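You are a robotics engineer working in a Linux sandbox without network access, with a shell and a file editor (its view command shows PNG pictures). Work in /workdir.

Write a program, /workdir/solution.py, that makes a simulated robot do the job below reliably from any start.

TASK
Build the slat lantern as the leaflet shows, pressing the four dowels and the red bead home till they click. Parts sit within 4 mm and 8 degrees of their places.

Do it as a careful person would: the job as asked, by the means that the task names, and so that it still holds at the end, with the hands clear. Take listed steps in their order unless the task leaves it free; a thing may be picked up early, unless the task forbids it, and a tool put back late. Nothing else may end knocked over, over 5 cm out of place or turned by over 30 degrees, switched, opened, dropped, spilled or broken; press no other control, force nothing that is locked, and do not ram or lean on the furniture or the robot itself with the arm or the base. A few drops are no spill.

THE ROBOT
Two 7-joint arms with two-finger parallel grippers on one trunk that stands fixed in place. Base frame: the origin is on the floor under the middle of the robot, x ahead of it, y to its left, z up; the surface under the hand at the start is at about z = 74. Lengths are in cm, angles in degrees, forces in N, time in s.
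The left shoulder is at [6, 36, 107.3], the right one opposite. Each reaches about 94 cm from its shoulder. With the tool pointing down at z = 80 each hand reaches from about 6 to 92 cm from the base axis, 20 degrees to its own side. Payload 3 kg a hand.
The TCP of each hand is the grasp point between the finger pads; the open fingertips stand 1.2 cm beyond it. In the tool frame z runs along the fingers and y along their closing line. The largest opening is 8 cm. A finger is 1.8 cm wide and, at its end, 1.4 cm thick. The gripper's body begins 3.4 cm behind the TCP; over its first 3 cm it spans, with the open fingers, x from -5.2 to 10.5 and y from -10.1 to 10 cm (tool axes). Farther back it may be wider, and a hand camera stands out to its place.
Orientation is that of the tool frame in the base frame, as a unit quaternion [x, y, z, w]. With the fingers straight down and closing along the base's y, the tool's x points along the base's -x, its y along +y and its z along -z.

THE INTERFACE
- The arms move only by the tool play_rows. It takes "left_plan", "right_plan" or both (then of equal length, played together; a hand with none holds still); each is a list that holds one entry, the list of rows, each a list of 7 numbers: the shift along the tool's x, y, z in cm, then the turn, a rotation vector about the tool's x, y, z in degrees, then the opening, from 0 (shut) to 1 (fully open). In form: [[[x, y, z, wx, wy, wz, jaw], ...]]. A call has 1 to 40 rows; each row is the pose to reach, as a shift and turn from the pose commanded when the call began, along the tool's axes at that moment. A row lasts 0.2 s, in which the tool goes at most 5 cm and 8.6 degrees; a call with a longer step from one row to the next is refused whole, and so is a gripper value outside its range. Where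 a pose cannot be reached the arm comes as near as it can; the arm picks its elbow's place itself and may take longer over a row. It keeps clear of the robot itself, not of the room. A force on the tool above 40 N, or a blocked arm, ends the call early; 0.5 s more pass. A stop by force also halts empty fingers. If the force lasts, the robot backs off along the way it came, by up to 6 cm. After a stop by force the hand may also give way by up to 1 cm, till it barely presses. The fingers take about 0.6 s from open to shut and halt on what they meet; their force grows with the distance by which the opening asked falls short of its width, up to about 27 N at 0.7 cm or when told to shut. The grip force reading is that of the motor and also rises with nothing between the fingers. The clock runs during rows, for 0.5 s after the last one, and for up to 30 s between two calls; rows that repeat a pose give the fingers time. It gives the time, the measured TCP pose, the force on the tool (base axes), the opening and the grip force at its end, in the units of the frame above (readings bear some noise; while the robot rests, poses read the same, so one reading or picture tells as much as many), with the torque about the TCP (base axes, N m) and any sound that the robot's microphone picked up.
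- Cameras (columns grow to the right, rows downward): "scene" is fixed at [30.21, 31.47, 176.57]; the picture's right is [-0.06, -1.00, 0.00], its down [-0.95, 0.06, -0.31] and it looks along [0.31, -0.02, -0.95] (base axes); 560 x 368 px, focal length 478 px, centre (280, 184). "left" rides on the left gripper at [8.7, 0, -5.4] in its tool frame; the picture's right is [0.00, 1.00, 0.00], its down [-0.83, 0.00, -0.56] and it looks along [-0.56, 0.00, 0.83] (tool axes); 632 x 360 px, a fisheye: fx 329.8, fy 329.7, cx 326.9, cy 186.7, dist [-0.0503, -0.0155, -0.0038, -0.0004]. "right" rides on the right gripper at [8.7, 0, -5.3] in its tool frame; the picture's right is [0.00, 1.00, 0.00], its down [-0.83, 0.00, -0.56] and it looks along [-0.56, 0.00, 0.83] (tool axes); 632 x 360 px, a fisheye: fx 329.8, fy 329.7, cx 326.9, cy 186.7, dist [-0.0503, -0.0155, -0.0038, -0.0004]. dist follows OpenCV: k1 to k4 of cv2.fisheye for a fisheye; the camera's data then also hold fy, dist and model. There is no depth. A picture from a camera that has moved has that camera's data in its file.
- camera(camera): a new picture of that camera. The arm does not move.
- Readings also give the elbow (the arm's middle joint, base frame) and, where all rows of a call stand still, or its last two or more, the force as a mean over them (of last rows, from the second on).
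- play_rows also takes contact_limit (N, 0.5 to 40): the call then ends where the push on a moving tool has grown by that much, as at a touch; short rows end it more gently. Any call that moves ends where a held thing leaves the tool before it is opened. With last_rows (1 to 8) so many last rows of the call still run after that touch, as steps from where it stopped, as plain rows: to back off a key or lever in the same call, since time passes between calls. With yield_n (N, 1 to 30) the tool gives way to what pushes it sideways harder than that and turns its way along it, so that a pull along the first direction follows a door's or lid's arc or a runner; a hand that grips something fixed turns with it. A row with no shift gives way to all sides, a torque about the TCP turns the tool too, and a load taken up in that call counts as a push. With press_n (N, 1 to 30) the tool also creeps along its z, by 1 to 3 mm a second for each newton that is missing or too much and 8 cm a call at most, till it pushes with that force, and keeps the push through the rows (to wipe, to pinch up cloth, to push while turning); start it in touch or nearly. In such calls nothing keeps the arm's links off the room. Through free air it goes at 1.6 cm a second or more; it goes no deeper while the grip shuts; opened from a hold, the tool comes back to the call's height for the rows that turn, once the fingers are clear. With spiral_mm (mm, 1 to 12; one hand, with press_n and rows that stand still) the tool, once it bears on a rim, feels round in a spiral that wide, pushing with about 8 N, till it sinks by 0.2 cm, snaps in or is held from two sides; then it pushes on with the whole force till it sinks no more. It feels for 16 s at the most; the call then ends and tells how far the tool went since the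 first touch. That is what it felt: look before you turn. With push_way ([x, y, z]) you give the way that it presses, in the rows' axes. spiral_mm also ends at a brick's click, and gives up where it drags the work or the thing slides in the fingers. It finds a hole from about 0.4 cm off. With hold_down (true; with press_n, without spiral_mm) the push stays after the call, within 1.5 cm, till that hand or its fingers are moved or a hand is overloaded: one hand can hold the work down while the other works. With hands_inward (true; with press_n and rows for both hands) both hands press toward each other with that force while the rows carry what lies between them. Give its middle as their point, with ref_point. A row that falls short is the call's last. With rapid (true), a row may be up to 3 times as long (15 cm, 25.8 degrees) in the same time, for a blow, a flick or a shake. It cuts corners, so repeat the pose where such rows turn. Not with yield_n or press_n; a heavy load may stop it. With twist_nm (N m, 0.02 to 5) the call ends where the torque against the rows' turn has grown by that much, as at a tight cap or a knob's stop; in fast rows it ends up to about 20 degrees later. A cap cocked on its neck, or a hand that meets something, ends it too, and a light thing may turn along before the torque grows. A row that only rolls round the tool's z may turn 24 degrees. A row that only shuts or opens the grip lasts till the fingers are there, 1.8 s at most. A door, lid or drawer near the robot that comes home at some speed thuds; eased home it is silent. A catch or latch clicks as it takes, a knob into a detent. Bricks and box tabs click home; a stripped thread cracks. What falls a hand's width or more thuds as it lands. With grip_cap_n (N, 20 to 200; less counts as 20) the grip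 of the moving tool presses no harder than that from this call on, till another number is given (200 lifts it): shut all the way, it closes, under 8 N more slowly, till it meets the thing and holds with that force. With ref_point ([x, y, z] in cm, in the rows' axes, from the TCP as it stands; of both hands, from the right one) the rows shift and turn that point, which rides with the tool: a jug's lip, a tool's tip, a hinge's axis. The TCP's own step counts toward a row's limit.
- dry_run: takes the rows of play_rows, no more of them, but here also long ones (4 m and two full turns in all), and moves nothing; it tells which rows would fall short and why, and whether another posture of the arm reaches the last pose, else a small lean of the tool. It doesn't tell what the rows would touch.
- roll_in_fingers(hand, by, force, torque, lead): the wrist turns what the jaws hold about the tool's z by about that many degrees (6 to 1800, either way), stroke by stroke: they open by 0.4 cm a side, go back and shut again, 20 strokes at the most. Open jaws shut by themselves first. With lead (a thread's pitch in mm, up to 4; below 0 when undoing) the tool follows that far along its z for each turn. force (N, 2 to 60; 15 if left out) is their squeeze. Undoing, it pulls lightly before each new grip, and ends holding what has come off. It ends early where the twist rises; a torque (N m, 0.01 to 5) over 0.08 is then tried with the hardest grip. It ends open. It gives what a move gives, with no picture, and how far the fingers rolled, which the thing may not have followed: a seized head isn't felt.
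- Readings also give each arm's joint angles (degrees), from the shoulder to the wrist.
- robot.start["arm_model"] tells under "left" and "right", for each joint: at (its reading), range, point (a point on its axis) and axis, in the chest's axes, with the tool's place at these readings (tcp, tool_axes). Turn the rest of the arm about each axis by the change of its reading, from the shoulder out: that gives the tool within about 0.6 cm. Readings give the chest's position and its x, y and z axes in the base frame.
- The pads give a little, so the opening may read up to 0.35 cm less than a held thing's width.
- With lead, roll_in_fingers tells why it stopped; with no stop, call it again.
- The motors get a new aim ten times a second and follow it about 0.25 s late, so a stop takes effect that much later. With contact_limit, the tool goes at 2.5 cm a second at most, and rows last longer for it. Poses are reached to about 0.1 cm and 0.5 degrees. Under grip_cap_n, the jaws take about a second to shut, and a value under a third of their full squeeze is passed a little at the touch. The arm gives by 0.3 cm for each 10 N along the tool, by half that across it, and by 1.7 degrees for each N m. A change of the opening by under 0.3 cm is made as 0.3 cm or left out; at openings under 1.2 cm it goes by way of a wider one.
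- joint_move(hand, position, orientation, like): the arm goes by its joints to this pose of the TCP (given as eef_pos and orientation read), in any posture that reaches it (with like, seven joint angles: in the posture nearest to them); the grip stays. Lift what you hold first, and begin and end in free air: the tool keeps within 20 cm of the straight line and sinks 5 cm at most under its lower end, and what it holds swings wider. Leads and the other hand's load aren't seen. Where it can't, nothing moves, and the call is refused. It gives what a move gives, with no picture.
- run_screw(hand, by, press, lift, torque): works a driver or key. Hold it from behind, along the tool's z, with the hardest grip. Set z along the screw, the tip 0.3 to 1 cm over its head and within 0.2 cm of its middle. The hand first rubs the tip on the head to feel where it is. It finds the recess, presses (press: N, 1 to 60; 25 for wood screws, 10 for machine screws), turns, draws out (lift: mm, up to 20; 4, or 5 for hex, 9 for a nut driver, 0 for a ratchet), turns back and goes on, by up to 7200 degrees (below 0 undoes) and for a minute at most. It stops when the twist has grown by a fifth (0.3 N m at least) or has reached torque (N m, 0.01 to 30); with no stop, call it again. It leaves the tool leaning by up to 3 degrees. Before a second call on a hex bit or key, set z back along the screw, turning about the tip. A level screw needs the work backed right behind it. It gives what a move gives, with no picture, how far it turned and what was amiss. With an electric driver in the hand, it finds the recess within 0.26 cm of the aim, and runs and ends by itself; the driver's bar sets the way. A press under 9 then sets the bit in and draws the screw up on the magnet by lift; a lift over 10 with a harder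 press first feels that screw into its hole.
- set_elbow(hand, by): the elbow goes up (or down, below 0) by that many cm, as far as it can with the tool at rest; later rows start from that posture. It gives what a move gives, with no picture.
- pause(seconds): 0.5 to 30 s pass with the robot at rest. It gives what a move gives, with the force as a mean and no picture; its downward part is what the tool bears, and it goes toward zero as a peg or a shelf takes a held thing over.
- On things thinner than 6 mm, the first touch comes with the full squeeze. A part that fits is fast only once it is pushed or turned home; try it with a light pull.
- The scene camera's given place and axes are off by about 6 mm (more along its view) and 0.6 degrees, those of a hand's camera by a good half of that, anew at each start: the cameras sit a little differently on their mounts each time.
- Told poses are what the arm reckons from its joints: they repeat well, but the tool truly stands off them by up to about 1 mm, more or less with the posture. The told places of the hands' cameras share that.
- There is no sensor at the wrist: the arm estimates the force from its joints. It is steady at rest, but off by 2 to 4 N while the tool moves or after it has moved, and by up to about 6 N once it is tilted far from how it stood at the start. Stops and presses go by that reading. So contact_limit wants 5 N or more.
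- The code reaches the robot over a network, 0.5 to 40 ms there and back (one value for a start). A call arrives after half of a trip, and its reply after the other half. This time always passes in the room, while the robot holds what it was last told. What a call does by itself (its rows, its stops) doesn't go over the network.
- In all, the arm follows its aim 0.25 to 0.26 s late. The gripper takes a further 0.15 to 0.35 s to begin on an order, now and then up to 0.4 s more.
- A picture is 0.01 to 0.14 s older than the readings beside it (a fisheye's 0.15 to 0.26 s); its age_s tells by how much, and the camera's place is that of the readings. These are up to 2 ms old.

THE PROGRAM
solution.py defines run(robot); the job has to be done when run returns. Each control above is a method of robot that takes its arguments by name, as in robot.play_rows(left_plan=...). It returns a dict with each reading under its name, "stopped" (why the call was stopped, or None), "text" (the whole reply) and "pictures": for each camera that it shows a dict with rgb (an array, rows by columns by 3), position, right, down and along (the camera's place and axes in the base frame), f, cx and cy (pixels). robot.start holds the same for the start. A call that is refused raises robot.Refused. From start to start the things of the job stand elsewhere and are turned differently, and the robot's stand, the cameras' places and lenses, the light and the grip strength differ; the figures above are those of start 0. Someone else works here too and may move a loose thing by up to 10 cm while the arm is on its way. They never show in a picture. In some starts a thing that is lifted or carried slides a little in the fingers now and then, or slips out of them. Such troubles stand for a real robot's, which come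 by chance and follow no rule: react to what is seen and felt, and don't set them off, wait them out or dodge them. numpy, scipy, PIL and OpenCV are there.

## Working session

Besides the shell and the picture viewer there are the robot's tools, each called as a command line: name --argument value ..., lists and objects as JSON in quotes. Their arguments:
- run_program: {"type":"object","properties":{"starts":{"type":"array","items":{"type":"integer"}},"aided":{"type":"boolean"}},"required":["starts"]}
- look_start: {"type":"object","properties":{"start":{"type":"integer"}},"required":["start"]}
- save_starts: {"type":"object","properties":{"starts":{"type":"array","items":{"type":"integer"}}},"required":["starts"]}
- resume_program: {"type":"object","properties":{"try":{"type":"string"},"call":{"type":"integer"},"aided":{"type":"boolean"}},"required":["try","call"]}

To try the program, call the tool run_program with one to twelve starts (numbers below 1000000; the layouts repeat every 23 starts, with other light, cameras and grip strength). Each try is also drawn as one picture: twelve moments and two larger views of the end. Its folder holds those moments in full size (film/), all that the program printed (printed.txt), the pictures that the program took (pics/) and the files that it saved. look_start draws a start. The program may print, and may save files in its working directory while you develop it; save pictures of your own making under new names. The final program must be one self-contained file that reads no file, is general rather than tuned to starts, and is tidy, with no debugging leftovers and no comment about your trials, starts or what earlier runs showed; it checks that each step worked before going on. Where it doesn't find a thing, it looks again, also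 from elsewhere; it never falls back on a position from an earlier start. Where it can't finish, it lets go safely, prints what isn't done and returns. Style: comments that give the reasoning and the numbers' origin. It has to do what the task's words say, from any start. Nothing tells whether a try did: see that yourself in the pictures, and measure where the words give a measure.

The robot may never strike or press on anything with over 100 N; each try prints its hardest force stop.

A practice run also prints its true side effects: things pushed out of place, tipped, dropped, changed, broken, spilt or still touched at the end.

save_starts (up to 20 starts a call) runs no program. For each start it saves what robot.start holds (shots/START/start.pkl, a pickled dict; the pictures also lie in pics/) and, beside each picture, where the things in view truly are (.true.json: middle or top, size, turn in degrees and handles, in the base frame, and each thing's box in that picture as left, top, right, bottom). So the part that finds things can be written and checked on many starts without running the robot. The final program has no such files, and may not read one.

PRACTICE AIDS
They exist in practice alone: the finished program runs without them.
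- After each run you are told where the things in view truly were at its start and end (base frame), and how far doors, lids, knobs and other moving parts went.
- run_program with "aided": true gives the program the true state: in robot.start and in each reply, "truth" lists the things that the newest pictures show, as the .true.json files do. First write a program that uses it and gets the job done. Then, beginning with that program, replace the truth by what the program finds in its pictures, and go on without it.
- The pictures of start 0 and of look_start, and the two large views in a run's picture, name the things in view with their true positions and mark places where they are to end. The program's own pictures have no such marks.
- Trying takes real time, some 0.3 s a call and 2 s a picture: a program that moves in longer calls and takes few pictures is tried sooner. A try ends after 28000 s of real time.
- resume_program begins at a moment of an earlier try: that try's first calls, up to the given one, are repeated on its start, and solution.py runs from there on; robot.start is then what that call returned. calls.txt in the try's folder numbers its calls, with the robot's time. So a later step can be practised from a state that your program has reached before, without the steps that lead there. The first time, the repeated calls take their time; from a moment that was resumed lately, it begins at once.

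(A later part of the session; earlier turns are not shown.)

```bash
cd /workdir && cat dev/parts/10_head.py dev/parts/20_shapes.py dev/parts/40_arms.py
```

```text
"""Builds the slat lantern of the leaflet.

The order is the leaflet's: tea light, shade, four dowels, five crosswise pairs of slats (red,
orange, yellow, green, blue), roof, bead. The left hand builds; the right hand fetches what lies
beyond the left one's reach and lends its camera for a second view.

Every part has a model of its shape. The models are fitted to the edges in the hands' pictures,
which gives the places of the parts on the table, in the fingers and on the lantern, and also the
small errors of the cameras' mounts. The same models, with those of the arms and the room, tell
which grips and ways are free.

Lengths are in cm, angles in degrees, forces in N; places are in the robot's base frame.
"""
import copy
import itertools
import re
from collections import Counter, namedtuple
from functools import cached_property, lru_cache

import cv2
import numpy as np
from scipy import ndimage
from scipy.spatial.transform import Rotation

# ---------------------------------------------------------------------------------------------
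# Measures. The table's height is given; the parts were measured in calibrated close-ups.
# ---------------------------------------------------------------------------------------------
TABLE = 74.0
BASE_SIDE, BASE_HIGH = 12.8, 2.4
RING_RADIUS, RING_HIGH = 2.5, 0.55
HOLE = 4.3  # the holes of base, slats and roof lie this far from the middle, along each side
SLAT_LONG, SLAT_WIDE, SLAT_HIGH = 11.2, 1.8, 1.5
DOWEL_RADIUS, DOWEL_LONG = 0.4, 10.2
DOWEL_SUNK = 1.45  # how deep a dowel that is home stands in the base
RACK_LONG, RACK_WIDE, RACK_HIGH = 15.2, 2.9, 2.35
RACK_PITCH, RACK_FLOOR = 4.0, 0.4
LIGHT_RADIUS, LIGHT_HIGH, FLAME_TOP = 1.88, 1.8, 3.5
SHADE_RADIUS, SHADE_HIGH = 2.9, 6.6
ROOF_SIDE, ROOF_HIGH = 11.2, 0.4
KNOB_RADIUS, KNOB_TOP, PIN_RADIUS, PIN_TOP = 1.2, 2.6, 0.25, 3.6
BEAD_RADIUS, BEAD_HIGH = 1.0, 2.1
LAYERS = ("red", "orange", "yellow", "green", "blue")

UP = np.array([0.0, 0.0, 1.0])
DOWN = np.diag([-1.0, 1.0, -1.0])  # the tool with its fingers down, its camera toward the robot


class Trouble(Exception):
    """A step that has not worked."""


def turn(axis, degrees):
    """The rotation matrix about "x", "y" or "z"."""
    c, s = np.cos(np.radians(degrees)), np.sin(np.radians(degrees))
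    return np.array({"x": [[1, 0, 0], [0, c, -s], [0, s, c]],
                     "y": [[c, 0, s], [0, 1, 0], [-s, 0, c]],
                     "z": [[c, -s, 0], [s, c, 0], [0, 0, 1]]}[axis])


def from_vector(degrees):
    return cv2.Rodrigues(np.radians(np.asarray(degrees, float)))[0]


def to_vector(rot):
    return Rotation.from_matrix(rot).as_rotvec(degrees=True)


def norm(v):
    return np.sqrt(np.einsum("...i,...i", v, v))


def cross(a, b):
    return a[..., [1, 2, 0]] * b[..., [2, 0, 1]] - a[..., [2, 0, 1]] * b[..., [1, 2, 0]]


def unit(v):
    return v / (norm(v)[..., None] + 1e-12)


def wrap(degrees, period=360.0):
    return (degrees + period / 2) % period - period / 2


def heading(v):
    return np.degrees(np.arctan2(v[1], v[0]))


def angle_between(a, b):
    return np.degrees(np.arccos(np.clip(np.dot(unit(a), unit(b)), -1, 1)))


class Pose:
    """A place and an orientation. a @ b is the pose b, given in the frame of a."""

    def __init__(self, pos=(0, 0, 0), rot=np.eye(3)):
        self.pos, self.rot = np.array(pos, float), np.array(rot, float)

    def __matmul__(self, other):
        return Pose(self.pos + self.rot @ other.pos, self.rot @ other.rot)

    def inverse(self):
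        return Pose(-self.rot.T @ self.pos, self.rot.T)

    def outward(self, points):
        return np.asarray(points, float) @ self.rot.T + self.pos

    def inward(self, points):
        return (np.asarray(points, float) - self.pos) @ self.rot

    def shifted(self, by):
        return Pose(self.pos + by, self.rot)

    def lifted(self, by):
        return self.shifted(UP * by)

    def close_to(self, other):
        return norm(self.pos - other.pos) < 0.4 and norm(to_vector(self.rot.T @ other.rot)) < 2

    @property
    def yaw(self):
        return heading(self.rot[:, 0])

    @property
    def tilt(self):
        return angle_between(self.rot[:, 2], UP)


def standing(x, y, yaw=0.0, z=TABLE):
    return Pose([x, y, z], turn("z", yaw))


def tool(pos, yaw=0.0, pitch=0.0):
    """A pose of the tool. A pitch about its closing line lowers the camera and tilts its view up."""
    return Pose(pos, turn("z", yaw) @ turn("y", -pitch) @ DOWN)


def frame(pos, z, x):
    """The pose with this z axis whose x axis lies toward x."""
    z = unit(z)
    x = unit(x - z * np.dot(x, z))
    return Pose(pos, np.array([x, cross(z, x), z]).T)


def swing(a, b):
    """The shortest turn, as a rotation vector, that takes the direction a to the direction b."""
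    return unit(cross(a, b)) * angle_between(a, b)
# ---------------------------------------------------------------------------------------------
# Shapes: every thing is a few convex solids
# ---------------------------------------------------------------------------------------------
def box_corners(low, high):
    return np.array(list(itertools.product(*zip(low, high))), float)


class Box:
    """A block between two corners. With a colour, its outline is looked for in pictures."""

    def __init__(self, low, high, colour=None):
        self.low, self.high = np.array(low, float), np.array(high, float)
        self.colour = colour
        self.corners = box_corners(low, high)

    def distance(self, points):
        over = np.maximum(self.low - points, points - self.high)
        return norm(np.maximum(over, 0)) + np.minimum(over.max(-1), 0)

    def crossing(self, eye, ways):
        """The stretch, as shares of each way from the eye, that lies within the solid."""
        ways = np.where(np.abs(ways) < 1e-9, 1e-9, ways)
        a, b = (self.low - eye) / ways, (self.high - eye) / ways
        return np.minimum(a, b).max(-1), np.maximum(a, b).min(-1)

    def ticks(self):
        """Marks along each axis, 0.5 cm apart, or wider on a large solid."""
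        step = max(0.5, norm(self.high - self.low) / 22)
        return [np.linspace(a, b, int(np.ceil((b - a) / step)) + 1)
                for a, b in zip(self.low, self.high)]

    @cached_property
    def skin(self):
        points = np.stack(np.meshgrid(*self.ticks()), -1).reshape(-1, 3)
        return points[self.distance(points) > -1e-6]


class Round(Box):
    """A convex body turned about z, from (height, radius) pairs; for distances, a cylinder."""

    def __init__(self, profile, colour=None):
        heights, radii = np.array(profile, float).T
        self.colour, self.radius = colour, radii.max()
        self.low = np.array([-self.radius, -self.radius, heights.min()])
        self.high = np.array([self.radius, self.radius, heights.max()])
        self.corners = np.vstack([circle(r, 48) + UP * z for z, r in profile])

    def distance(self, points):
        over = np.stack([norm(points[..., :2]) - self.radius,
                         np.maximum(self.low[2] - points[..., 2], points[..., 2] - self.high[2])], -1)
        return norm(np.maximum(over, 0)) + np.minimum(over.max(-1), 0)

    def crossing(self, eye, ways):
        enter, leave = Box.crossing(self, eye, ways)
        a, b = (ways[:, :2] ** 2).sum(1) + 1e-12, ways[:, :2] @ eye[:2]
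        square = b * b - a * (eye[:2] @ eye[:2] - self.radius ** 2)
        root = np.sqrt(np.maximum(square, 0))
        return np.maximum(enter, (-b - root) / a), np.minimum(leave, (-b + root) / a)

    @cached_property
    def skin(self):
        across, _, heights = self.ticks()
        return np.vstack([circle(self.radius, 3 * len(across)) + UP * z for z in heights])


def circle(radius, count):
    a = np.arange(count) * 2 * np.pi / count
    return np.stack([radius * np.cos(a), radius * np.sin(a), 0 * a], 1)


def block(long, wide, high, colour=None):
    return Box([-long / 2, -wide / 2, 0], [long / 2, wide / 2, high], colour)


def post(radius, low, high, colour=None):
    return Round([(low, radius), (high, radius)], colour)


# The solids of each kind of thing, about the middle of its foot. Dowel and bead have eased ends.
BEAD_FOOT = [(0, 0.58), (0.05, 0.79), (0.2, 0.94), (0.4, BEAD_RADIUS)]
SOLIDS = {
    "base": [block(BASE_SIDE, BASE_SIDE, BASE_HIGH, "brown"),
             post(RING_RADIUS, BASE_HIGH, BASE_HIGH + RING_HIGH)],
    "tea light": [post(LIGHT_RADIUS, 0, LIGHT_HIGH, "white"),
                  post(LIGHT_RADIUS, LIGHT_HIGH - 0.01, LIGHT_HIGH, "white"),
                  post(0.35, LIGHT_HIGH, FLAME_TOP)],
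    "shade": [post(SHADE_RADIUS, 0, SHADE_HIGH, "tint")],
    "rack": [block(RACK_LONG, RACK_WIDE, RACK_HIGH, "wood")],
    "dowel": [Round([(0, 0.3), (0.1, DOWEL_RADIUS), (DOWEL_LONG - 0.1, DOWEL_RADIUS),
                     (DOWEL_LONG, 0.3)], "wood")],
    "roof": [block(ROOF_SIDE, ROOF_SIDE, ROOF_HIGH, "wood"),
             post(KNOB_RADIUS, ROOF_HIGH, KNOB_TOP), post(PIN_RADIUS, KNOB_TOP, PIN_TOP)],
    "bead": [Round(BEAD_FOOT + [(1.65, BEAD_RADIUS), (1.87, 0.93), (2.03, 0.72), (BEAD_HIGH, 0.45)], "red")],
    "hole": [post(0.41, -0.19, -0.18, "black")],  # in the base, under its chamfer
    **{colour + " slat": [block(SLAT_LONG, SLAT_WIDE, SLAT_HIGH, colour)] for colour in LAYERS},
}


class Thing:
    """A part or a piece of the room, where it is believed to be."""

    def __init__(self, name, pose, solids=None):
        self.name, self.pose = name, pose
        self.solids = SOLIDS[name] if solids is None else solids
        self.low = np.min([s.low for s in self.solids], 0)
        self.high = np.max([s.high for s in self.solids], 0)
        self.bounds = np.vstack([box_corners(s.low, s.high) for s in self.solids])
        self.centre, self.kind = (self.low + self.high) / 2, name.split()[-1]

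    @property
    def is_round(self):
        return isinstance(self.solids[0], Round)

    @property
    def rests(self):
        """Whether it rests squarely on the table, whichever side is up."""
        return np.abs(self.pose.rot[2]).max() > 0.9999 and abs(self.lowest - TABLE) < 0.05

    @property
    def stands(self):
        return self.rests and self.pose.tilt < 1

    @property
    def lowest(self):
        return self.pose.outward(self.bounds)[:, 2].min()

    def at(self, pose):
        twin = copy.copy(self)
        twin.pose = pose
        return twin

    @property
    def middle(self):
        return self.pose.outward(self.centre)

    def turned(self, rot):
        """The thing, turned in its own axes about its middle."""
        return self.at(self.pose @ Pose(self.centre, rot) @ Pose(-self.centre))

    def laid(self, point, rot):
        """The thing on the table, in an orientation, with its middle over a point."""
        twin = self.at(Pose(point, rot) @ Pose(-self.centre))
        return twin.at(twin.pose.lifted(TABLE - twin.lowest))

    def corners(self):
        return self.pose.outward(np.vstack([s.corners for s in self.solids]))

    def skin(self):
        """Points on the surface."""
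        return self.pose.outward(np.vstack([s.skin for s in self.solids]))

    def distance(self, points):
        own = self.pose.inward(points)
        return np.min([s.distance(own) for s in self.solids], 0)

    def hides(self, eye, points, depth=0.25):
        """Which points lie at least depth behind the thing's surface, seen from the eye."""
        eye, hidden = self.pose.inward(eye), np.zeros(len(points), bool)
        ways = self.pose.inward(points) - eye
        for solid in self.solids:
            enter, leave = solid.crossing(eye, ways)
            hidden |= (np.minimum(leave, 1) - np.maximum(enter, 0)) * norm(ways) > depth
        return hidden


# How a thing can rest: as it should, and the ways in which it may have fallen.
UPRIGHT, ON_END, ON_SIDE = np.eye(3), turn("y", -90), turn("x", 90)
OVER = turn("x", 180)
REVERSIBLE = ("slat", "dowel", "bead", "shade")  # these are the same either way up


def turns_of(thing):
    """The turns about its axis that leave a thing looking the same."""
    step = 15 if thing.is_round else 90 if thing.kind in ("roof", "base") else 180
    return [Pose(rot=turn("z", yaw)) for yaw in range(0, 360, step)]


class Seated(Thing):
    """A part that sits on another thing, at a place in that one's frame, and moves with it."""

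    def __init__(self, name, holder, place):
        self.holder, self.home = holder, True  # a push fit is not home till it has clicked
        super().__init__(name, holder.pose @ place)

    @property
    def pose(self):
        return self.holder.pose @ self.place

    @pose.setter
    def pose(self, pose):
        self.place = self.holder.pose.inverse() @ pose


# The hand in the tool frame, from the given measures and from its outline as the other hand's
# camera sees it: body, the small box on its back, camera, camera's stalk, wrist, wrist's knob.
TIP = 1.2  # the fingertips stand this far beyond the TCP
HAND = Thing("hand", Pose(), [
    Box([-2.1, -10.15, -12.5], [2.1, 10.1, -3.4]), Box([-5.3, -1.8, -8.2], [-2, 1.8, -4.4]),
    Box([7.2, -1.7, -8.4], [11.1, 1.7, -4.9]), Box([2, -0.7, -10], [7.5, 0.7, -7]),
    post(4.5, -29, -9.5), Box([-3, 0, -15.5], [3, 9.2, -11])])


@lru_cache(maxsize=256)
def fingers(width, fat=0.0):
    """Both fingers at an opening: the pad's end, the slanting part and the thick root."""
    solids = []
    for half, inner, outer, back, front in ((0.9, 0.0, 1.4, -1.0, TIP), (1.0, 0.5, 2.1, -1.8, -0.9),
                                            (1.1, 0.7, 2.7, -3.5, -1.6)):
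        for side in (1, -1):
            ys = sorted((side * (width / 2 + inner - fat), side * (width / 2 + outer + fat)))
            solids.append(Box([-half - fat, ys[0], back], [half + fat, ys[1], front + fat]))
    return Thing("fingers", Pose(), solids)


LEAFLET_WIDE, LEAFLET_HIGH, LEAFLET_LEAN = 42.6, 30.3, 27.0  # an A3 board on a folded stand
TABLE_DEEP = 50.0
OWN_WIDE = 74.1  # farther than this from the table's left edge lies another kit, which is left alone
WALL_GAP = 3.15  # between the table's left edge and the wall


def leaflet(foot):
    half = LEAFLET_WIDE / 2
    return Thing("leaflet", foot @ Pose(rot=turn("y", LEAFLET_LEAN)),
                 [Box([0, -half, 0], [2, half, LEAFLET_HIGH])])


class Room:
    """All that is not a part, from the table's near left corner and the middle of the leaflet's foot."""

    def __init__(self, corner, foot):
        def piece(name, origin, low, high):
            return Thing(name, origin, [Box(low, high)])

        self.corner, self.foot, self.leaflet = corner, foot, leaflet(foot)
        half = LEAFLET_WIDE / 2
        self.table = piece("table", corner, [-0.5, -200, -10], [100, 0.5, 0])
        self.furniture = [
            self.table, self.leaflet, leaflet(corner @ Pose([31.2, -102.5, 0])),
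            piece("stand", foot, [1, -half, 0], [19, half, 2]),
            piece("stand", foot, [6, -half, 0], [19, half, 11]),
            piece("stand", foot, [12, -half, 0], [19, half, 22]),
            piece("wall", corner, [-120, WALL_GAP, -80], [100, 50, 150]),
            piece("wall", corner, [TABLE_DEEP + 1, -200, -80], [100, 50, 150]),
            piece("door frame", corner, [-2.2, WALL_GAP - 1.8, -80], [3.5, WALL_GAP, 150]),
            piece("door handle", corner, [-22, WALL_GAP - 7, 25.5], [-7, WALL_GAP, 30]),
            piece("other kit", corner, [4, -79, 0], [15.5, -OWN_WIDE, 3.3]),
            piece("other kit", corner, [18.5, -79, 0], [28.7, -OWN_WIDE, 5]),
            piece("other kit", corner, [2.5, -92, 0], [31, -82, 5]),
            piece("other kit", corner, [2.5, -140, 0], [31, -92, 10])]

    def on_table(self, points, inset=0.0):
        """Which points lie over the part of the table that belongs to this job."""
        own, behind = self.corner.inward(points), self.foot.inward(points)
        return ((own[..., 0] > inset) & (own[..., 0] < TABLE_DEEP - inset)
                & (own[..., 1] < -inset) & (own[..., 1] > inset - OWN_WIDE)
                & ((behind[..., 0] < -inset) | (np.abs(behind[..., 1]) > LEAFLET_WIDE / 2 + inset)))


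class Space:
    """What a hand has to keep clear of: loose things as points, large ones as solids."""

    def __init__(self, loose, large):
        self.things = [*loose, *large]
        self.skins = [t.skin() for t in loose]
        self.axes = np.array([t.pose.rot for t in self.things])
        shifts = np.array([t.pose.pos @ t.pose.rot for t in self.things])
        self.low, self.high = shifts + [t.low for t in self.things], shifts + [t.high for t in self.things]

    def touched(self, body, margin):
        """The things that a body comes nearer to than margin."""
        spread = body.pose.outward(body.bounds) @ self.axes
        near = ((spread.min(1) < self.high + margin) & (spread.max(1) > self.low - margin)).all(1)
        found = set()
        for i in np.flatnonzero(near):
            solid, points = (body, self.skins[i]) if i < len(self.skins) else (self.things[i], body.skin())
            own = solid.pose.inward(points)
            points = points[((own > solid.low - margin) & (own < solid.high + margin)).all(1)]
            if len(points) and solid.distance(points).min() < margin:
                found.add(self.things[i])
        return found
# ---------------------------------------------------------------------------------------------
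# The arms
# ---------------------------------------------------------------------------------------------
# From the arm's model: the wrist joint lies 20.7 behind the TCP and 8.8 off the tool's axis, on
# the shoulder's side. Upper arm and forearm span 71.9 when straight; at 71 the elbow still bends
# by 18 degrees.
WRIST_BACK, WRIST_OFF = 20.7, 8.8
UPPER_ARM, FOREARM, STRETCH = 32.66, 39.28, 71.0
# The last joint goes from -209 to 119. Near its ends the arm swings its elbow out, toward the wall.
ROLL_MIDDLE, ROLL_PLAY = -45.0, 150.0
LEAST_STEEP = np.cos(np.radians(50))  # leaning farther, the wrist nears the end of its bend and flips
# With the third joint near 90 degrees and the upper arm upright, the elbow flips out to the side.
TWIST_EASY, TWIST_MOST = 25.0, 50.0
ROW_TURN = 7.5  # of the 8.6 degrees that a row may turn


class Linkage:
    """An arm's joints, from its given model, in order to tell beforehand where its elbow will go."""

    def __init__(self, start, side):
        model = start["arm_model"][side]
        chest = Pose(start["chest position"], np.array(start["chest axes"]).T)
        self.zero, self.limits = np.array(model["at"]), np.array(model["range"])
        self.points, self.axes = chest.outward(model["point"]), unit(np.array(model["axis"]) @ chest.rot.T)
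        self.tool = chest @ Pose(model["tcp"], np.array(model["tool_axes"]).T)

    def chain(self, joints):
        """The tool's pose, and a point and the direction of each joint's axis."""
        link, points, axes = Pose(), [], []
        for point, axis, angle in zip(self.points, self.axes, joints - self.zero):
            points.append(link.outward(point))
            axes.append(link.rot @ axis)
            rot = from_vector(axis * angle)
            link = link @ Pose(point - rot @ point, rot)
        return link @ self.tool, np.array(points), np.array(axes)

    def rates(self, joints):
        """The tool's pose, and how it shifts and turns for a degree of each joint."""
        pose, points, axes = self.chain(joints)
        return pose, np.vstack([np.radians(cross(axes, pose.pos - points)).T, axes.T])

    def follow(self, joints, pose):
        """The joints after a step to a pose near by.

        The robot takes the least change of the joints that gets it there, so that its elbow swings
        out by up to 10 cm as the hand turns; this tells the elbow's place to about 0.3 cm.
        """
        now, rates = self.rates(joints)
        return joints + np.linalg.pinv(rates) @ np.r_[pose.pos - now.pos, to_vector(pose.rot @ now.rot.T)]

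    def swings(self, joints, sense):
        """Postures, 8 degrees apart, as the elbow swings one way round while the tool stays put."""
        pose, rates = self.rates(joints)
        last = sense * np.linalg.svd(rates)[2][-1]
        for _ in range(12):
            idle = np.linalg.svd(self.rates(joints)[1])[2][-1]
            last = idle * np.sign(idle @ last)
            joints = self.follow(self.follow(joints + 8 * last, pose), pose)
            yield joints

    def allows(self, joints, spare=3):
        return ((joints > self.limits[:, 0] + spare) & (joints < self.limits[:, 1] - spare)).all()


class Arm:
    """One arm: its readings, its shape and its moves.

    load is what it holds, in the tool frame, and source is that thing as it stood before.
    """

    def __init__(self, robot, side):
        self.robot, self.side = robot, side
        self.sign = 1 if side == "left" else -1
        self.shoulder = np.array([6.0, 36.0 * self.sign, 107.3])
        # Its rest is out of the other hand's way and, on the left, clear of the wall and the door.
        self.rest = tool([52, 34 if side == "left" else -42, TABLE + 29])
        self.camera, self.jaw, self.clicked = Camera(), 1.0, False
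        self.load = self.source = None
        # The wrist's housing stands out by 12.5 toward the other arm and by 5.8 on the outer side.
        # The forearm joins it on the inner side and fills out toward the elbow.
        inner, outer = -12.5 * self.sign, 5.8 * self.sign
        self.wrist_shape = Thing("wrist", Pose(), [post(5.4, *sorted((inner, outer)))])
        self.forearm_shape = Thing("forearm", Pose(), [
            Box([-5.5, min(inner, edge), start], [5.5, max(inner, edge), end])
            for edge, start, end in ((0, 3, 11), (outer / 2, 11, 17), (outer, 17, 28))])
        # The elbow's housing stands out by 13 on the outer side; it is given 2.5 to spare.
        self.elbow_shape = Thing("elbow", Pose(), [post(7, *sorted((0, 15.5 * self.sign)))])
        self.linkage = Linkage(robot.start, side)
        self.note(robot.start)

    def note(self, reply):
        def reading(name):
            return np.array(reply[f"{self.side}_{name}"], float)

        self.pose = Pose(reading("eef_pos"), Rotation.from_quat(reading("orientation")).as_matrix())
        self.width, self.force = float(reading("width")), reading("wrist_force")
        self.joints = reading("joint angles")
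        self.elbow = reading("elbow")  # DEV
        self.clicked |= bool(re.search(r"heard:.*(snap|click)", reply["text"]))
        self.text = reply["text"]  # DEV

    # --- geometry ---
    def roll(self, pose):
        """The last joint's angle at a pose, from the middle of its range."""
        return wrap(self.sign * heading(pose.inward(self.shoulder)) - ROLL_MIDDLE)

    def spare(self, pose):
        """How much farther the arm could stretch than it has to."""
        x, y, z = pose.inward(self.shoulder)
        return STRETCH - np.hypot(np.hypot(x, y) - WRIST_OFF, z + WRIST_BACK)

    def reaches(self, pose):
        return self.spare(pose) >= 0 and abs(self.roll(pose)) <= ROLL_PLAY and -pose.rot[2, 2] > LEAST_STEEP

    def plain_posture(self, pose):
        """The joints at a pose, for an arm that comes there straight from the posture that it began in."""
        joints = self.linkage.zero
        for step in self.line(self.linkage.tool, pose, 4):
            joints = self.linkage.follow(joints, step)
        return joints

    def can_lean(self, pose):
        """Whether the joints' ranges allow a pose, which is in doubt only where the tool leans far over."""
        return angle_between(pose.rot[:, 2], -UP) < 38 or self.linkage.allows(self.plain_posture(pose), 9)

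    def drawn_in(self, pose):
        """The pose, shifted toward the shoulder as far as it takes to reach it."""
        while self.spare(pose) < 0:
            pose = pose.shifted(0.5 * unit((self.shoulder - pose.pos) * [1, 1, 0]))
        return pose

    def usual_posture(self, pose):
        """Wrist and elbow at a pose, with the elbow up, and turned inward if the hand is far out."""
        toward = self.shoulder - [0, 15 * self.sign * (pose.pos[1] * self.sign > 40), 0]
        wrist = frame(pose.outward([0, 0, -WRIST_BACK]), pose.rot[:, 2], toward - pose.pos).outward([WRIST_OFF, 0, 0])
        span = norm(self.shoulder - wrist)
        rise = np.arccos(min((FOREARM ** 2 + span ** 2 - UPPER_ARM ** 2) / (2 * FOREARM * span), 1))
        return wrist, frame(wrist, toward - wrist, UP).outward(FOREARM * np.array([np.sin(rise), 0, np.cos(rise)]))

    def limbs(self, pose, joints=None):
        """Wrist and forearm at a pose; where the joints are known, the elbow as well."""
        if joints is None:
            (wrist, elbow), known = self.usual_posture(pose), []
        else:
            _, points, axes = self.linkage.chain(joints)
            wrist, elbow = points[5], points[3]
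            hinge = axes[3] * np.sign(self.linkage.axes[3, 1])
            known = [self.elbow_shape.at(frame(elbow, hinge, UP))]
        across = cross(pose.rot[:, 2], wrist - pose.pos)
        return [self.wrist_shape.at(frame(wrist, across, pose.rot[:, 2])),
                self.forearm_shape.at(frame(wrist, elbow - wrist, cross(across, elbow - wrist))), *known]

    def body(self):
        """The whole arm as it stands."""
        return [self.finger_pair(fat=0.3), HAND.at(self.pose), *self.limbs(self.pose, self.joints)]

    def resting_body(self):
        return [HAND.at(self.rest), *self.limbs(self.rest)]

    def finger_pair(self, pose=None, width=None, fat=0.0):
        width = self.width if width is None else width
        return fingers(round(width, 1), fat).at(pose or self.pose)

    def carried(self, pose=None):
        return self.load.at((pose or self.pose) @ self.load.pose)

    def line(self, start, goal, pace):
        """Poses from start to goal, pace apart, with half steps at both ends.

        The turn about the vertical goes the way round that the last joint allows.
        """
        leans = [swing(-UP, p.rot[:, 2]) for p in (start, goal)]
        yaws = []
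        for pose, lean in zip((start, goal), leans):
            middle = heading(pose.pos - self.shoulder) + self.sign * ROLL_MIDDLE
            yaws.append(middle + wrap(heading((from_vector(-lean) @ pose.rot @ DOWN)[:, 0]) - middle))
        turned = abs(yaws[1] - yaws[0]) + norm(leans[1] - leans[0])
        count = int(np.ceil(max(norm(goal.pos - start.pos) / pace, turned / ROW_TURN, 1)))
        shares = [*((np.arange(count) + 0.5) / count), 1.0]
        return [Pose(start.pos + s * (goal.pos - start.pos),
                     from_vector(leans[0] + s * (leans[1] - leans[0]))
                     @ turn("z", yaws[0] + s * (yaws[1] - yaws[0])) @ DOWN) for s in shares]

    # --- moves ---
    def play(self, poses, **options):
        """Goes through poses; gives the reason of a stop, or None.

        Rows are reckoned from the measured pose: in free air it is the commanded one, and after a
        stop or a press it is all that is known.
        """
        while poses:
            back, rows = self.pose.inverse(), []
            for pose in poses[:40]:
                step = back @ pose
                rows.append([*map(float, step.pos), *map(float, to_vector(step.rot)), self.jaw])
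                if norm(rows[-1][3:6]) > 165:  # a rotation vector flips over at 180 degrees
                    break
            poses = poses[len(rows):]
            try:
                reply = self.robot.play_rows(**{self.side + "_plan": [rows]}, **options)
            except self.robot.Refused as refusal:
                raise Trouble(f"a move of the {self.side} hand was refused ({refusal})") from None
            self.note(reply)
            if reply["stopped"]:
                return reply["stopped"]
        return None

    def move(self, *goals, pace=3.5, settle=0, **options):
        """Goes along straight lines; settle is a number of rows to stand still for at the end."""
        poses = [self.pose]
        for goal in goals:
            poses += self.line(poses[-1], goal, pace)
        return self.play(poses[1:] + poses[-1:] * settle, **options)

    def leap(self, pose, joints):
        """Goes by the joints to a pose and a posture; gives the reason of a failure, or None."""
        try:
            reply = self.robot.joint_move(
                hand=self.side, position=pose.pos.tolist(), like=joints.tolist(),
                orientation=Rotation.from_matrix(pose.rot).as_quat().tolist())
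        except self.robot.Refused as refusal:
            return str(refusal)
        self.note(reply)
        trace("posture", self.joints, self.joints - joints, self.elbow)  # DEV
        return reply["stopped"] or ("it took another posture" if abs(self.joints - joints).max() > 6 else None)

    def set_fingers(self, width, **options):
        """Opens to a width; 0 shuts them."""
        self.jaw = float(np.clip(width / 8, 0, 1))
        self.play([self.pose] * 3, **options)

    def picture(self):
        return self.robot.camera(camera=self.side)["pictures"][self.side]
```

```bash
cd /workdir && cat dev/parts/70_grips.py dev/parts/75_plan.py
```

```text
# ---------------------------------------------------------------------------------------------
# Grips and places
# ---------------------------------------------------------------------------------------------
# How high over a standing thing's foot the fingertips stay. They have to clear the ring (tea light),
# the plate (roof) and the knob (bead); shade and dowel are held at the top.
FLOORS = {"slat": 0.3, "light": 0.8, "shade": 4.2, "dowel": 7.6, "roof": 0.9, "bead": 0.45}
PRESSED = ("dowel", "bead")
PAD = 0.45  # the point of the pads, beyond the TCP, that is put on the thing's axis
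HOVER = 6.5  # a hand looks from this high over its grip; a whole slat is in view from there
ACROSS = np.array([0.0, 1.0, 0.0])  # the closing line, in the tool frame

Grip = namedtuple("Grip", "cost pose opening pitch offset")


def width_of(load):
    """How wide a load is between the fingers."""
    if load.kind == "slat":
        return SLAT_WIDE if abs(load.pose.rot[1, 1]) > 0.7 else SLAT_HIGH
    return 2 * (KNOB_RADIUS if load.kind == "roof" else load.high[0])


def pinch(spot, yaw, pitch, lean=0.0, opening=0.0):
    """The tool's pose with the pads over a spot and the lowest corner of the fingertips level with it."""
    pose = tool(spot, yaw, pitch) @ Pose(rot=turn("x", lean))
    return pose.lifted(np.abs(pose.rot[2]) @ [0.9, opening / 2 + 1.4, TIP - PAD]) @ Pose([0, 0, -PAD])


def grip_spots(thing, bearing):
    """Where the fingertips may go on a thing, by their offset from its middle; and the hand's yaws."""
    if thing.kind != "slat" and thing.pose.tilt < 8:
        return {0: thing.pose.outward(UP * FLOORS[thing.kind])}, bearing + np.arange(0, 360, 15)
    x, y, z = thing.pose.rot.T
    if thing.kind == "slat":
        along, across, depth = x, y if abs(y[2]) < 0.7 else z, SLAT_HIGH / 2 - FLOORS["slat"]
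    else:
        along, across, depth = z, cross(UP, z), min(thing.high[0] - 0.18, 0.6)
    offsets = {"shade": (0, -1, 1, -2, 2), "light": (-0.85,), "roof": (0,), "bead": (0,)}.get(
        thing.kind, (0, -1, 1, -2, 2, -3, 3, -4, 4, -4.7, 4.7))
    return {d: thing.middle + d * along - depth * UP for d in offsets}, heading(across) + np.array([90, -90])


def grips(thing, arm, askew=False):
    """The ways in which an arm could reach and grip a thing, the plainest first.

    A pitch about the closing line adds reach and takes the hand away from what stands beside the
    thing; so does a grip off a slat's middle. In a tight corner the closing line may also be askew
    or lean, for the pads turn a slat square as they shut.
    """
    bearing, found = heading(thing.pose.pos - arm.shoulder), []
    spots, yaws = grip_spots(thing, bearing)
    width = width_of(held(thing, tool(thing.middle, yaws[0])))
    slants = itertools.product((0, -15, 15, -30, 30, -40, 40), (0, -6, 6, -12, 12)) if askew else [(0, 0)]
    for (skew, lean), yaw, offset, pitch in itertools.product(slants, yaws, spots, (0, *range(-44, 45, 8))):
        slopes = np.abs(np.tan(np.radians([skew, lean])))
        span = width * np.hypot(1, slopes[0]) + slopes @ [1.8, 1.2]
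        pose = pinch(spots[offset], yaw + skew, pitch, lean, span + 0.8)
        if arm.reaches(pose):
            cost = abs(pitch) / 12 + 0.8 * abs(offset) + abs(wrap(yaw - bearing)) / 70
            cost += abs(skew) / 10 + abs(lean) / 4 + max(0, 2 - arm.spare(pose)) / 2
            found += [Grip(cost + extra, pose, span + 2 * gap, pitch, offset)
                      for gap, extra in ([(0.4, 0)] if askew else [(0.75, 0), (0.4, 0.4), (0.25, 1.5)])]
    return sorted(found, key=lambda grip: grip.cost)


# A push on a slat: a spot on its side and a direction, in its own frame, and the longest stroke.
# Pushed in the middle it goes straight; pushed near an end it turns, by 25 degrees at the most.
Push = namedtuple("Push", "spot way longest")
HOOK_DEEP, HOOK_GAP = 0.7, 0.3  # how far under the top the fingertips go, and how far behind the side


def pushes(slat):
    half_long, half_wide, top = slat.high
    kinds = ((0, 0, 12), (0, -25, 12), (0, 25, 12), (-4.5, 0, 3.5), (4.5, 0, 3.5))
    across = [Push(np.array([x, -side * half_wide, top]), side * turn("z", swerve)[:, 1], longest)
              for x, swerve, longest in kinds for side in (1, -1)]
    return across + [Push(np.array([-side * half_long, 0, top]), np.array([side, 0, 0]), 12) for side in (1, -1)]


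def pushed(slat, push, length):
    """The slat after a stroke. With even friction it turns about a point 2.8 beyond its middle."""
    x = push.spot[0]
    if not 0 < abs(x) < slat.high[0]:
        return slat.at(slat.pose @ Pose(push.way * length))
    pivot = np.array([-2.8 * np.sign(x), 0, 0])
    angle = np.degrees(np.arctan(push.way[1] * length / (x - pivot[0])))
    return slat.at(slat.pose @ Pose(pivot, turn("z", angle)) @ Pose(-pivot))


def hooks(slat, arm, push):
    """The ways to put the shut fingertips just behind the spot of a push, the plainest first.

    The hand is 20 cm wide along its closing line but thin across it, so that it gets behind a slat
    that lies too near to the wall to be gripped.
    """
    edges = np.array(list(itertools.product((-0.9, 0.9), (-1.4, 1.4), np.linspace(-1, TIP, 23))))
    inward = slat.pose.rot @ np.round(push.way)
    found = []
    for yaw, pitch in itertools.product(range(0, 360, 15), range(-40, 41, 8)):
        hand = tool((0, 0, 0), heading(inward) + yaw, pitch)
        points = hand.outward(edges)
        lowest = points[:, 2].min()
        points = points[points[:, 2] <= lowest + HOOK_DEEP + 0.05]
        ahead = points @ inward
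        bearing = points[ahead > ahead.max() - 0.02].mean(0)  # a corner, or the middle of a face
        pose = hand.shifted(slat.pose.outward(push.spot) - HOOK_GAP * inward - [*bearing[:2], lowest + HOOK_DEEP])
        if arm.reaches(pose):
            cost = abs(pitch) / 12 + (yaw % 90 > 0) * 3 + abs(wrap(heading(inward) + yaw)) / 140
            found.append(Grip(cost, pose, 0.0, pitch, yaw))
    return sorted(found, key=lambda grip: grip.cost)


def held(thing, pose, width=None):
    """The thing in the frame of the tool that grips it: the pads turn it square and draw it to their middle.

    Its top is toward the wrist where it has a choice, and a round thing's y axis is laid along the
    closing line. The width, if given, tells by which faces a slat is held.
    """
    if thing.kind in REVERSIBLE and thing.pose.rot[:, 2] @ pose.rot[:, 2] > 0.14:
        thing = thing.turned(OVER)
    own = pose.inverse() @ thing.pose
    x, y, z = own.rot.T
    if thing.kind == "slat":
        flat = abs(y[1]) > abs(z[1]) if width is None else width > (SLAT_WIDE + SLAT_HIGH) / 2 - 0.06
        face = y if flat else z
    else:
        face = unit(ACROSS - z * z[1])
    own = Pose([0, 0, PAD], from_vector(swing(face * np.sign(face[1]), ACROSS))) @ own.shifted([0, 0, -PAD])
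    own = own.shifted(-ACROSS * own.outward(thing.centre)[1])
    if thing.is_round:
        own = frame(own.pos, own.rot[:, 2], cross(ACROSS, own.rot[:, 2]))
    # Of these two only the lower part is looked for: their tops lie in the hand's shadow.
    foot = {"light": [(0, LIGHT_RADIUS - 0.1), (0.1, LIGHT_RADIUS)], "bead": BEAD_FOOT}.get(thing.kind)
    if foot:
        radius, high = foot[-1][1], {"light": LIGHT_HIGH, "bead": BEAD_HIGH}[thing.kind]
        lower = Round(foot + [(high / 2, radius)], LOOKS[thing.name][0])
        return Thing(thing.name, own, [lower, post(radius, high / 2, high)])
    return Thing(thing.name, own)


def approach(pose):
    """The way to a grip, along the fingers; the thing is in the middle of the picture all along it."""
    return [pose @ Pose([0, 0, -HOVER * share]) for share in (1, 0.6, 0.3, 0)]


def lift_off(thing, pose):
    """Where the hand rises to from a grip: straight up, a dowel till it is out of its hole."""
    return pose.lifted(2.8 if thing.kind == "dowel" else 1.0)


def places(name, done):
    """Where the next part of this name may go, in the base's frame; done lists the parts there."""
    kind, top = name.split()[-1], BASE_HIGH
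    if kind == "dowel":
        spots = [standing(x, y, 0, top - DOWEL_SUNK) for x in (-HOLE, HOLE) for y in (-HOLE, HOLE)]
    elif kind == "slat":
        # The lowest pair lies along the base's grain, each further one across the one before.
        layer = LAYERS.index(name.split()[0])
        spots = [standing(0, 0, 90 * layer, top + layer * SLAT_HIGH) @ Pose([0, y, 0]) for y in (-HOLE, HOLE)]
    else:
        top += {"roof": len(LAYERS) * SLAT_HIGH, "bead": len(LAYERS) * SLAT_HIGH + KNOB_TOP}.get(kind, 0)
        spots = [standing(0, 0, 0, top)]
    return [s for s in spots if not any(t.name == name and norm(t.place.pos - s.pos) < 3 for t in done)]


DOWEL_TOP = BASE_HIGH - DOWEL_SUNK + DOWEL_LONG


def entry(name):
    """How high over the base's foot a part is when it begins to engage, and when it is let go.

    A slat is let go on the dowels as soon as the inner finger comes to the shade's rim.
    """
    kind, seat = name.split()[-1], places(name, [])[0].pos[2]
    if kind == "slat":
        return DOWEL_TOP, BASE_HIGH + SHADE_HIGH
    return {"light": BASE_HIGH + RING_HIGH, "shade": BASE_HIGH + FLAME_TOP, "dowel": BASE_HIGH,
            "roof": DOWEL_TOP, "bead": seat + PIN_TOP - KNOB_TOP}[kind], seat
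# ---------------------------------------------------------------------------------------------
# Planning
# ---------------------------------------------------------------------------------------------
# A way to get at a thing. Its action is to "build" it in (the goal is a place on the base), to "shift"
# it (to a pose on the table) or to "push" it (by a stroke); blockers have to be moved first.
Option = namedtuple("Option", "cost arm thing action grip goal blockers")
AIM = SLIDE + 0.5  # a part is lined up this high over where it begins to engage


def rests_for(thing):
    """How a thing may be put down, the best first, each with a cost.

    One grip turns a thing by a quarter at the most, about the closing line. So a slat that has
    fallen on its side is first stood on end, and then laid flat by its other faces.
    """
    rests = [(UPRIGHT, 5)] if thing.kind != "dowel" else []
    if not thing.stands:
        rests += [(ON_END, 8)] if thing.kind == "slat" else []
        rests += [(ON_SIDE, 30)] if thing.kind not in ("roof", "shade") else []
    return rests


def up_to_free(options):
    """The options up to the first that nothing is in the way of."""
    for option in options:
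        yield option
        if not option.blockers:
            return


class Planner(Bench):
    """Chooses grips, places and what to move first."""

    @property
    def base(self):
        for base in self.named("base"):
            return base
        raise Trouble("the base isn't to be seen")

    def lantern(self):
        """The room that the finished lantern takes."""
        return Thing("lantern", self.base.pose, [block(SLAT_LONG, SLAT_LONG, DOWEL_TOP)])

    def is_fresh(self, grip):
        """Whether a grip is unlike those that have failed."""
        return not any(norm(grip.pose.pos - pose.pos) < 0.8
                       and norm(to_vector(pose.rot.T @ grip.pose.rot)) < 10 for pose in self.failed)

    def movable(self, things):
        return all(t in self.loose and t.kind in FLOORS for t in things)

    def blockers(self, arm, space, poses, width):
        """The parts in the way of these poses, or None if something is that can't be moved."""
        found = set()
        for pose in poses:
            found |= in_way(arm, space, pose, width)
            if arm.spare(pose) < -0.5 or not self.movable(found):
                return None
        return found

    def is_clear(self, arm, space, poses, width, room=None):
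        """Whether a hand can take all of these poses without moving anything first."""
        return all(arm.reaches(p) and not in_way(arm, space, p, width, room=room)
                   for p in poses) and arm.can_lean(poses[0])

    @staticmethod
    def ends(arm, load, spot):
        """The load's poses that suit a spot, each with the tool's pose; the easiest for the wrist first."""
        ends = [(spot @ t, spot @ t @ load.pose.inverse()) for t in turns_of(load)]
        return sorted(ends, key=lambda end: abs(arm.roll(end[1]) + ROLL_MIDDLE))

    def best_place(self, arm, load, room=None):
        """The place on the lantern, turned as suits the hand, where a load can go; or None."""
        space, (engage, release), opening = self.space(), entry(load.name), width_of(load) + 0.8
        spots = [self.base.pose @ place for place in places(load.name, self.on(self.base))]
        # The far places come first, so that the hand never has to lean over what it has built.
        for spot in sorted(spots, key=lambda spot: -norm(spot.pos - arm.shoulder)):
            for pose, end in self.ends(arm, load, spot):
                poses = [end.lifted(TABLE + z - spot.pos[2]) for z in (release, engage + AIM)]
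                if self.is_clear(arm, space, poses, opening, room):
                    return self.base.pose.inverse() @ pose
        return None

    def spots(self, thing, rest):
        """Poses on the table where a thing would be easy for the left hand to take, the best first.

        Best are those in the middle of the front, with room for a finger all round. To right a
        thing the hand has to lean far over, so what isn't upright is kept apart from what is tall.
        """
        space = self.space(without=[thing], also=[self.lantern()])
        others = [t for t in self.things if t is not thing]
        parts, found = Space(others, []), []
        if rest is UPRIGHT:
            apart = [t for t in others if t in self.loose and not t.stands and thing.high[2] > 3]
        else:
            apart = [t for t in others if t.kind in ("base", "shade")]
        yaws = (0, 90, 180, 270) if rest is not UPRIGHT else (0,) if thing.is_round else (0, 90)
        for x, y, yaw in itertools.product(np.arange(3, 30, 1.5), np.arange(-69, -8, 1.5), yaws):
            laid = thing.laid(self.room.corner.outward([x, y, 0]), turn("z", yaw) @ rest)
            on_table = self.room.on_table(laid.pose.outward(laid.bounds), 0.6).all()
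            if on_table and not parts.touched(laid, 1.2):
                cost = abs(x - 10) + abs(y + 40) / 2 + yaw % 180 / 12 + 30 * len(parts.touched(laid, 2.4))
                cost += sum(4 * max(0, 22 - norm(laid.middle - t.middle)) for t in apart)
                found.append((cost + 100 * (norm(laid.middle - thing.middle) < 6), laid))
        ranked = (laid for _, laid in sorted(found, key=lambda f: f[0]))
        easy = (laid.pose for laid in ranked if rest is not UPRIGHT or any(
            self.blockers(self.left, space, approach(g.pose), g.opening) == set()
            for g in grips(laid, self.left)[:18] if g.cost < 3))
        yield from itertools.islice(easy, 40 if rest is UPRIGHT else 160)

    def free_spot(self, arm, load, spots):
        """The first of the spots, turned as suits the hand, where it can put the load down; or None."""
        space, opening = self.space(also=self.other(arm).resting_body()), width_of(load) + 0.8
        for spot in spots:
            for pose, end in self.ends(arm, load, spot):
                # Where the fingertips would meet the table first, the load is let go a little over it.
                short = TABLE + 0.2 - arm.finger_pair(end, opening).lowest
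                poses = approach(end.lifted(max(short, 0)))[::-1] + [end.lifted(3)]
                if short < 0.8 and self.is_clear(arm, space, poses, opening):
                    return pose
        return None

    def grip_options(self, thing, arm, goal_for, action, extra=0, askew=False):
        """The options by a grip; goal_for tells where the thing can go when it is held in some way."""
        space, goals, tried = self.space(also=self.other(arm).resting_body()), {}, []
        for grip in grips(thing, arm, askew):
            poor = thing.kind not in PRESSED and (abs(grip.offset) > 2 or grip.cost > 7)
            poor |= thing.kind != "dowel" and thing.pose.tilt > 30
            if not self.is_fresh(grip) or action == "build" and poor:
                continue
            poses = approach(grip.pose)[::-1] + [lift_off(thing, grip.pose)]
            blockers = self.blockers(arm, space, poses, grip.opening)
            if blockers is None or thing in blockers or any(b <= blockers for b in tried):
                continue
            load = held(thing, grip.pose)
            if askew and space.touched(load.at(grip.pose @ load.pose), 0.05) - {thing, self.room.table}:
                continue  # as the pads turn the slat square, it would knock its neighbour away
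            key = (*np.round(load.pose.pos * 4), *np.round(load.pose.rot.ravel() * 20))
            if key not in goals:
                goals[key] = goal_for(load)
            if goals[key] and arm.can_lean(grip.pose):
                tried.append(blockers)
                yield Option(grip.cost + extra, arm, thing, action, grip, goals[key], blockers)

    def build_options(self, thing, arm):
        return self.grip_options(thing, arm, lambda load: self.best_place(arm, load), "build")

    def shift_options(self, thing, arm, rest, extra, askew=False):
        spots = lru_cache(lambda: list(self.spots(thing, rest)))
        return self.grip_options(thing, arm, lambda load: self.free_spot(arm, load, spots()), "shift", extra, askew)

    def sweep(self, slat, push):
        """The lengths of a push that a slat has room for, each with the parts that it would meet."""
        rest, swept = self.space(without=[slat], also=[self.lantern()]), set()
        for length in np.arange(1.5, push.longest + 0.1, 1):
            end = pushed(slat, push, length)
            swept = swept | rest.touched(end, 0.4) - {self.room.table}
            if not self.movable(swept) or not self.room.on_table(end.pose.outward(0.7 * end.bounds)).all():
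                return
            yield length, swept

    def freeing(self, slat, arm, push):
        """The lengths of a push that take a slat to where it can be gripped, each with the parts in the way."""
        rest, tried = self.space(without=[slat], also=[self.lantern()]), []
        for length, swept in self.sweep(slat, push):
            end = pushed(slat, push, length)
            # A slat may not go quite as reckoned, so a grip has to be free a little earlier, too.
            earlier = pushed(slat, push, length - 0.6).pose @ end.pose.inverse()
            for grip in [g for g in grips(end, arm) if g.cost < 7 and g.opening > SLAT_WIDE + 0.6][:80]:
                poses = [grip.pose, earlier @ grip.pose, approach(grip.pose)[0]]
                blockers = self.blockers(arm, rest, poses, grip.opening)
                if blockers is not None and not any(b <= swept | blockers for b in tried):
                    tried.append(swept | blockers)
                    yield length, swept | blockers
            if any(b <= swept for b in tried):
                return

    def push_options(self, slat, arm, push, strokes):
        """The options for a push, by strokes that are given with the parts in their way."""
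        space, rest = (self.space(without=ones, also=self.other(arm).resting_body()) for ones in ([], [slat]))
        way = slat.pose.rot @ push.way
        checked = ((hook, self.blockers(arm, space, approach(hook.pose)[::-1], 0))
                   for hook in hooks(slat, arm, push) if self.is_fresh(hook))
        starts = list(itertools.islice((c for c in checked if c[1] is not None and slat not in c[1]), 20))
        for length, in_front in strokes if starts else ():
            for hook, above in starts:
                poses = [hook.pose.shifted(way * d) for d in np.arange(length + HOOK_GAP, 0, -1.5)]
                along = self.blockers(arm, rest, poses + approach(poses[0])[:-1], 0)
                if along is not None and all(arm.reaches(p) for p in poses):
                    yield Option(5 + hook.cost + length / 4, arm, slat, "push", hook, (push, length),
                                 in_front | above | along)
                    if above | along <= in_front:
                        break

    def searches(self, things, build, askew):
        """Groups of searches for options, from the plain ones to the awkward ones."""
        arms, loose = (self.left, self.right), [t for t in things if t in self.loose]
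        yield [self.build_options(t, self.left) for t in things if build]
        yield [self.build_options(t, self.right) for t in things if t.kind == "dowel" and build]
        for rank, arm in itertools.product(range(3), arms):
            yield [self.shift_options(t, arm, *rest) for t in loose for rest in rests_for(t)[rank:rank + 1]]
        slats = [t for t in loose if t.kind == "slat" and t.stands]
        yield [itertools.chain(*(self.push_options(t, arm, push, self.freeing(t, arm, push)) for push in pushes(t)))
               for t in slats for arm in arms]
        for arm in arms if askew else ():
            yield [self.shift_options(t, arm, *rest, askew=True) for t in loose if t.kind == "slat"
                   for rest in rests_for(t)[::2]]

    def options(self, things, build, askew):
        """The options for some things, the best first. The plain ones spare the search for others."""
        found = []
        for group in self.searches(things, build, askew):
            found += [option for search in group for option in up_to_free(search)]
            if any(not option.blockers for option in found):
                break
        return sorted(found, key=lambda option: option.cost + 8 * len(option.blockers))

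    def first_move(self, things, build, askew=False, waiting=frozenset(), known=None):
        """What to do first in order to get at one of the things, or None.

        waiting are the things that wait for these to be moved; known keeps the options found.
        """
        known = {} if known is None else known
        key = (tuple(things), build)
        if key not in known:
            known[key] = self.options(things, build, askew)
        for option in known[key]:
            if not option.blockers:
                return option
            if option.blockers & waiting or len(waiting) >= 3:
                continue
            moves = [self.first_move([b], False, askew, waiting | {option.thing}, known) for b in option.blockers]
            if all(moves):
                return min(moves, key=lambda move: move.cost)
        return None

    def detour(self, thing):
        """A push, of a slat or of one beside it, that frees nothing yet but opens a way to do so; or None."""
        near = [t for t in self.loose if t.kind == "slat" and t.stands and thing.distance(t.skin()).min() < 3]
        for slat, arm in itertools.product(near, (self.left, self.right)):
            for push in pushes(slat):
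                strokes = [stroke for stroke in self.sweep(slat, push) if stroke[0] in (3.5, 7.5)]
                for option in [o for o in self.push_options(slat, arm, push, strokes) if not o.blockers]:
                    before, slat.pose = slat.pose, pushed(slat, *option.goal).pose
                    leads_on, slat.pose = self.first_move([thing], True), before
                    if leads_on:
                        return option
        return None

    def hemmed_in(self, thing):
        """Whether a part lies so near to the base that the growing lantern would bar every grip."""
        if norm(thing.pose.pos - self.base.pose.pos) > 20 or thing.kind not in ("slat", "roof", "bead"):
            return False
        space = self.space(without=self.seated, also=[self.lantern()])
        return all(self.blockers(self.left, space, approach(g.pose), g.opening) is None
                   for g in grips(thing, self.left) if g.cost < 5)
```

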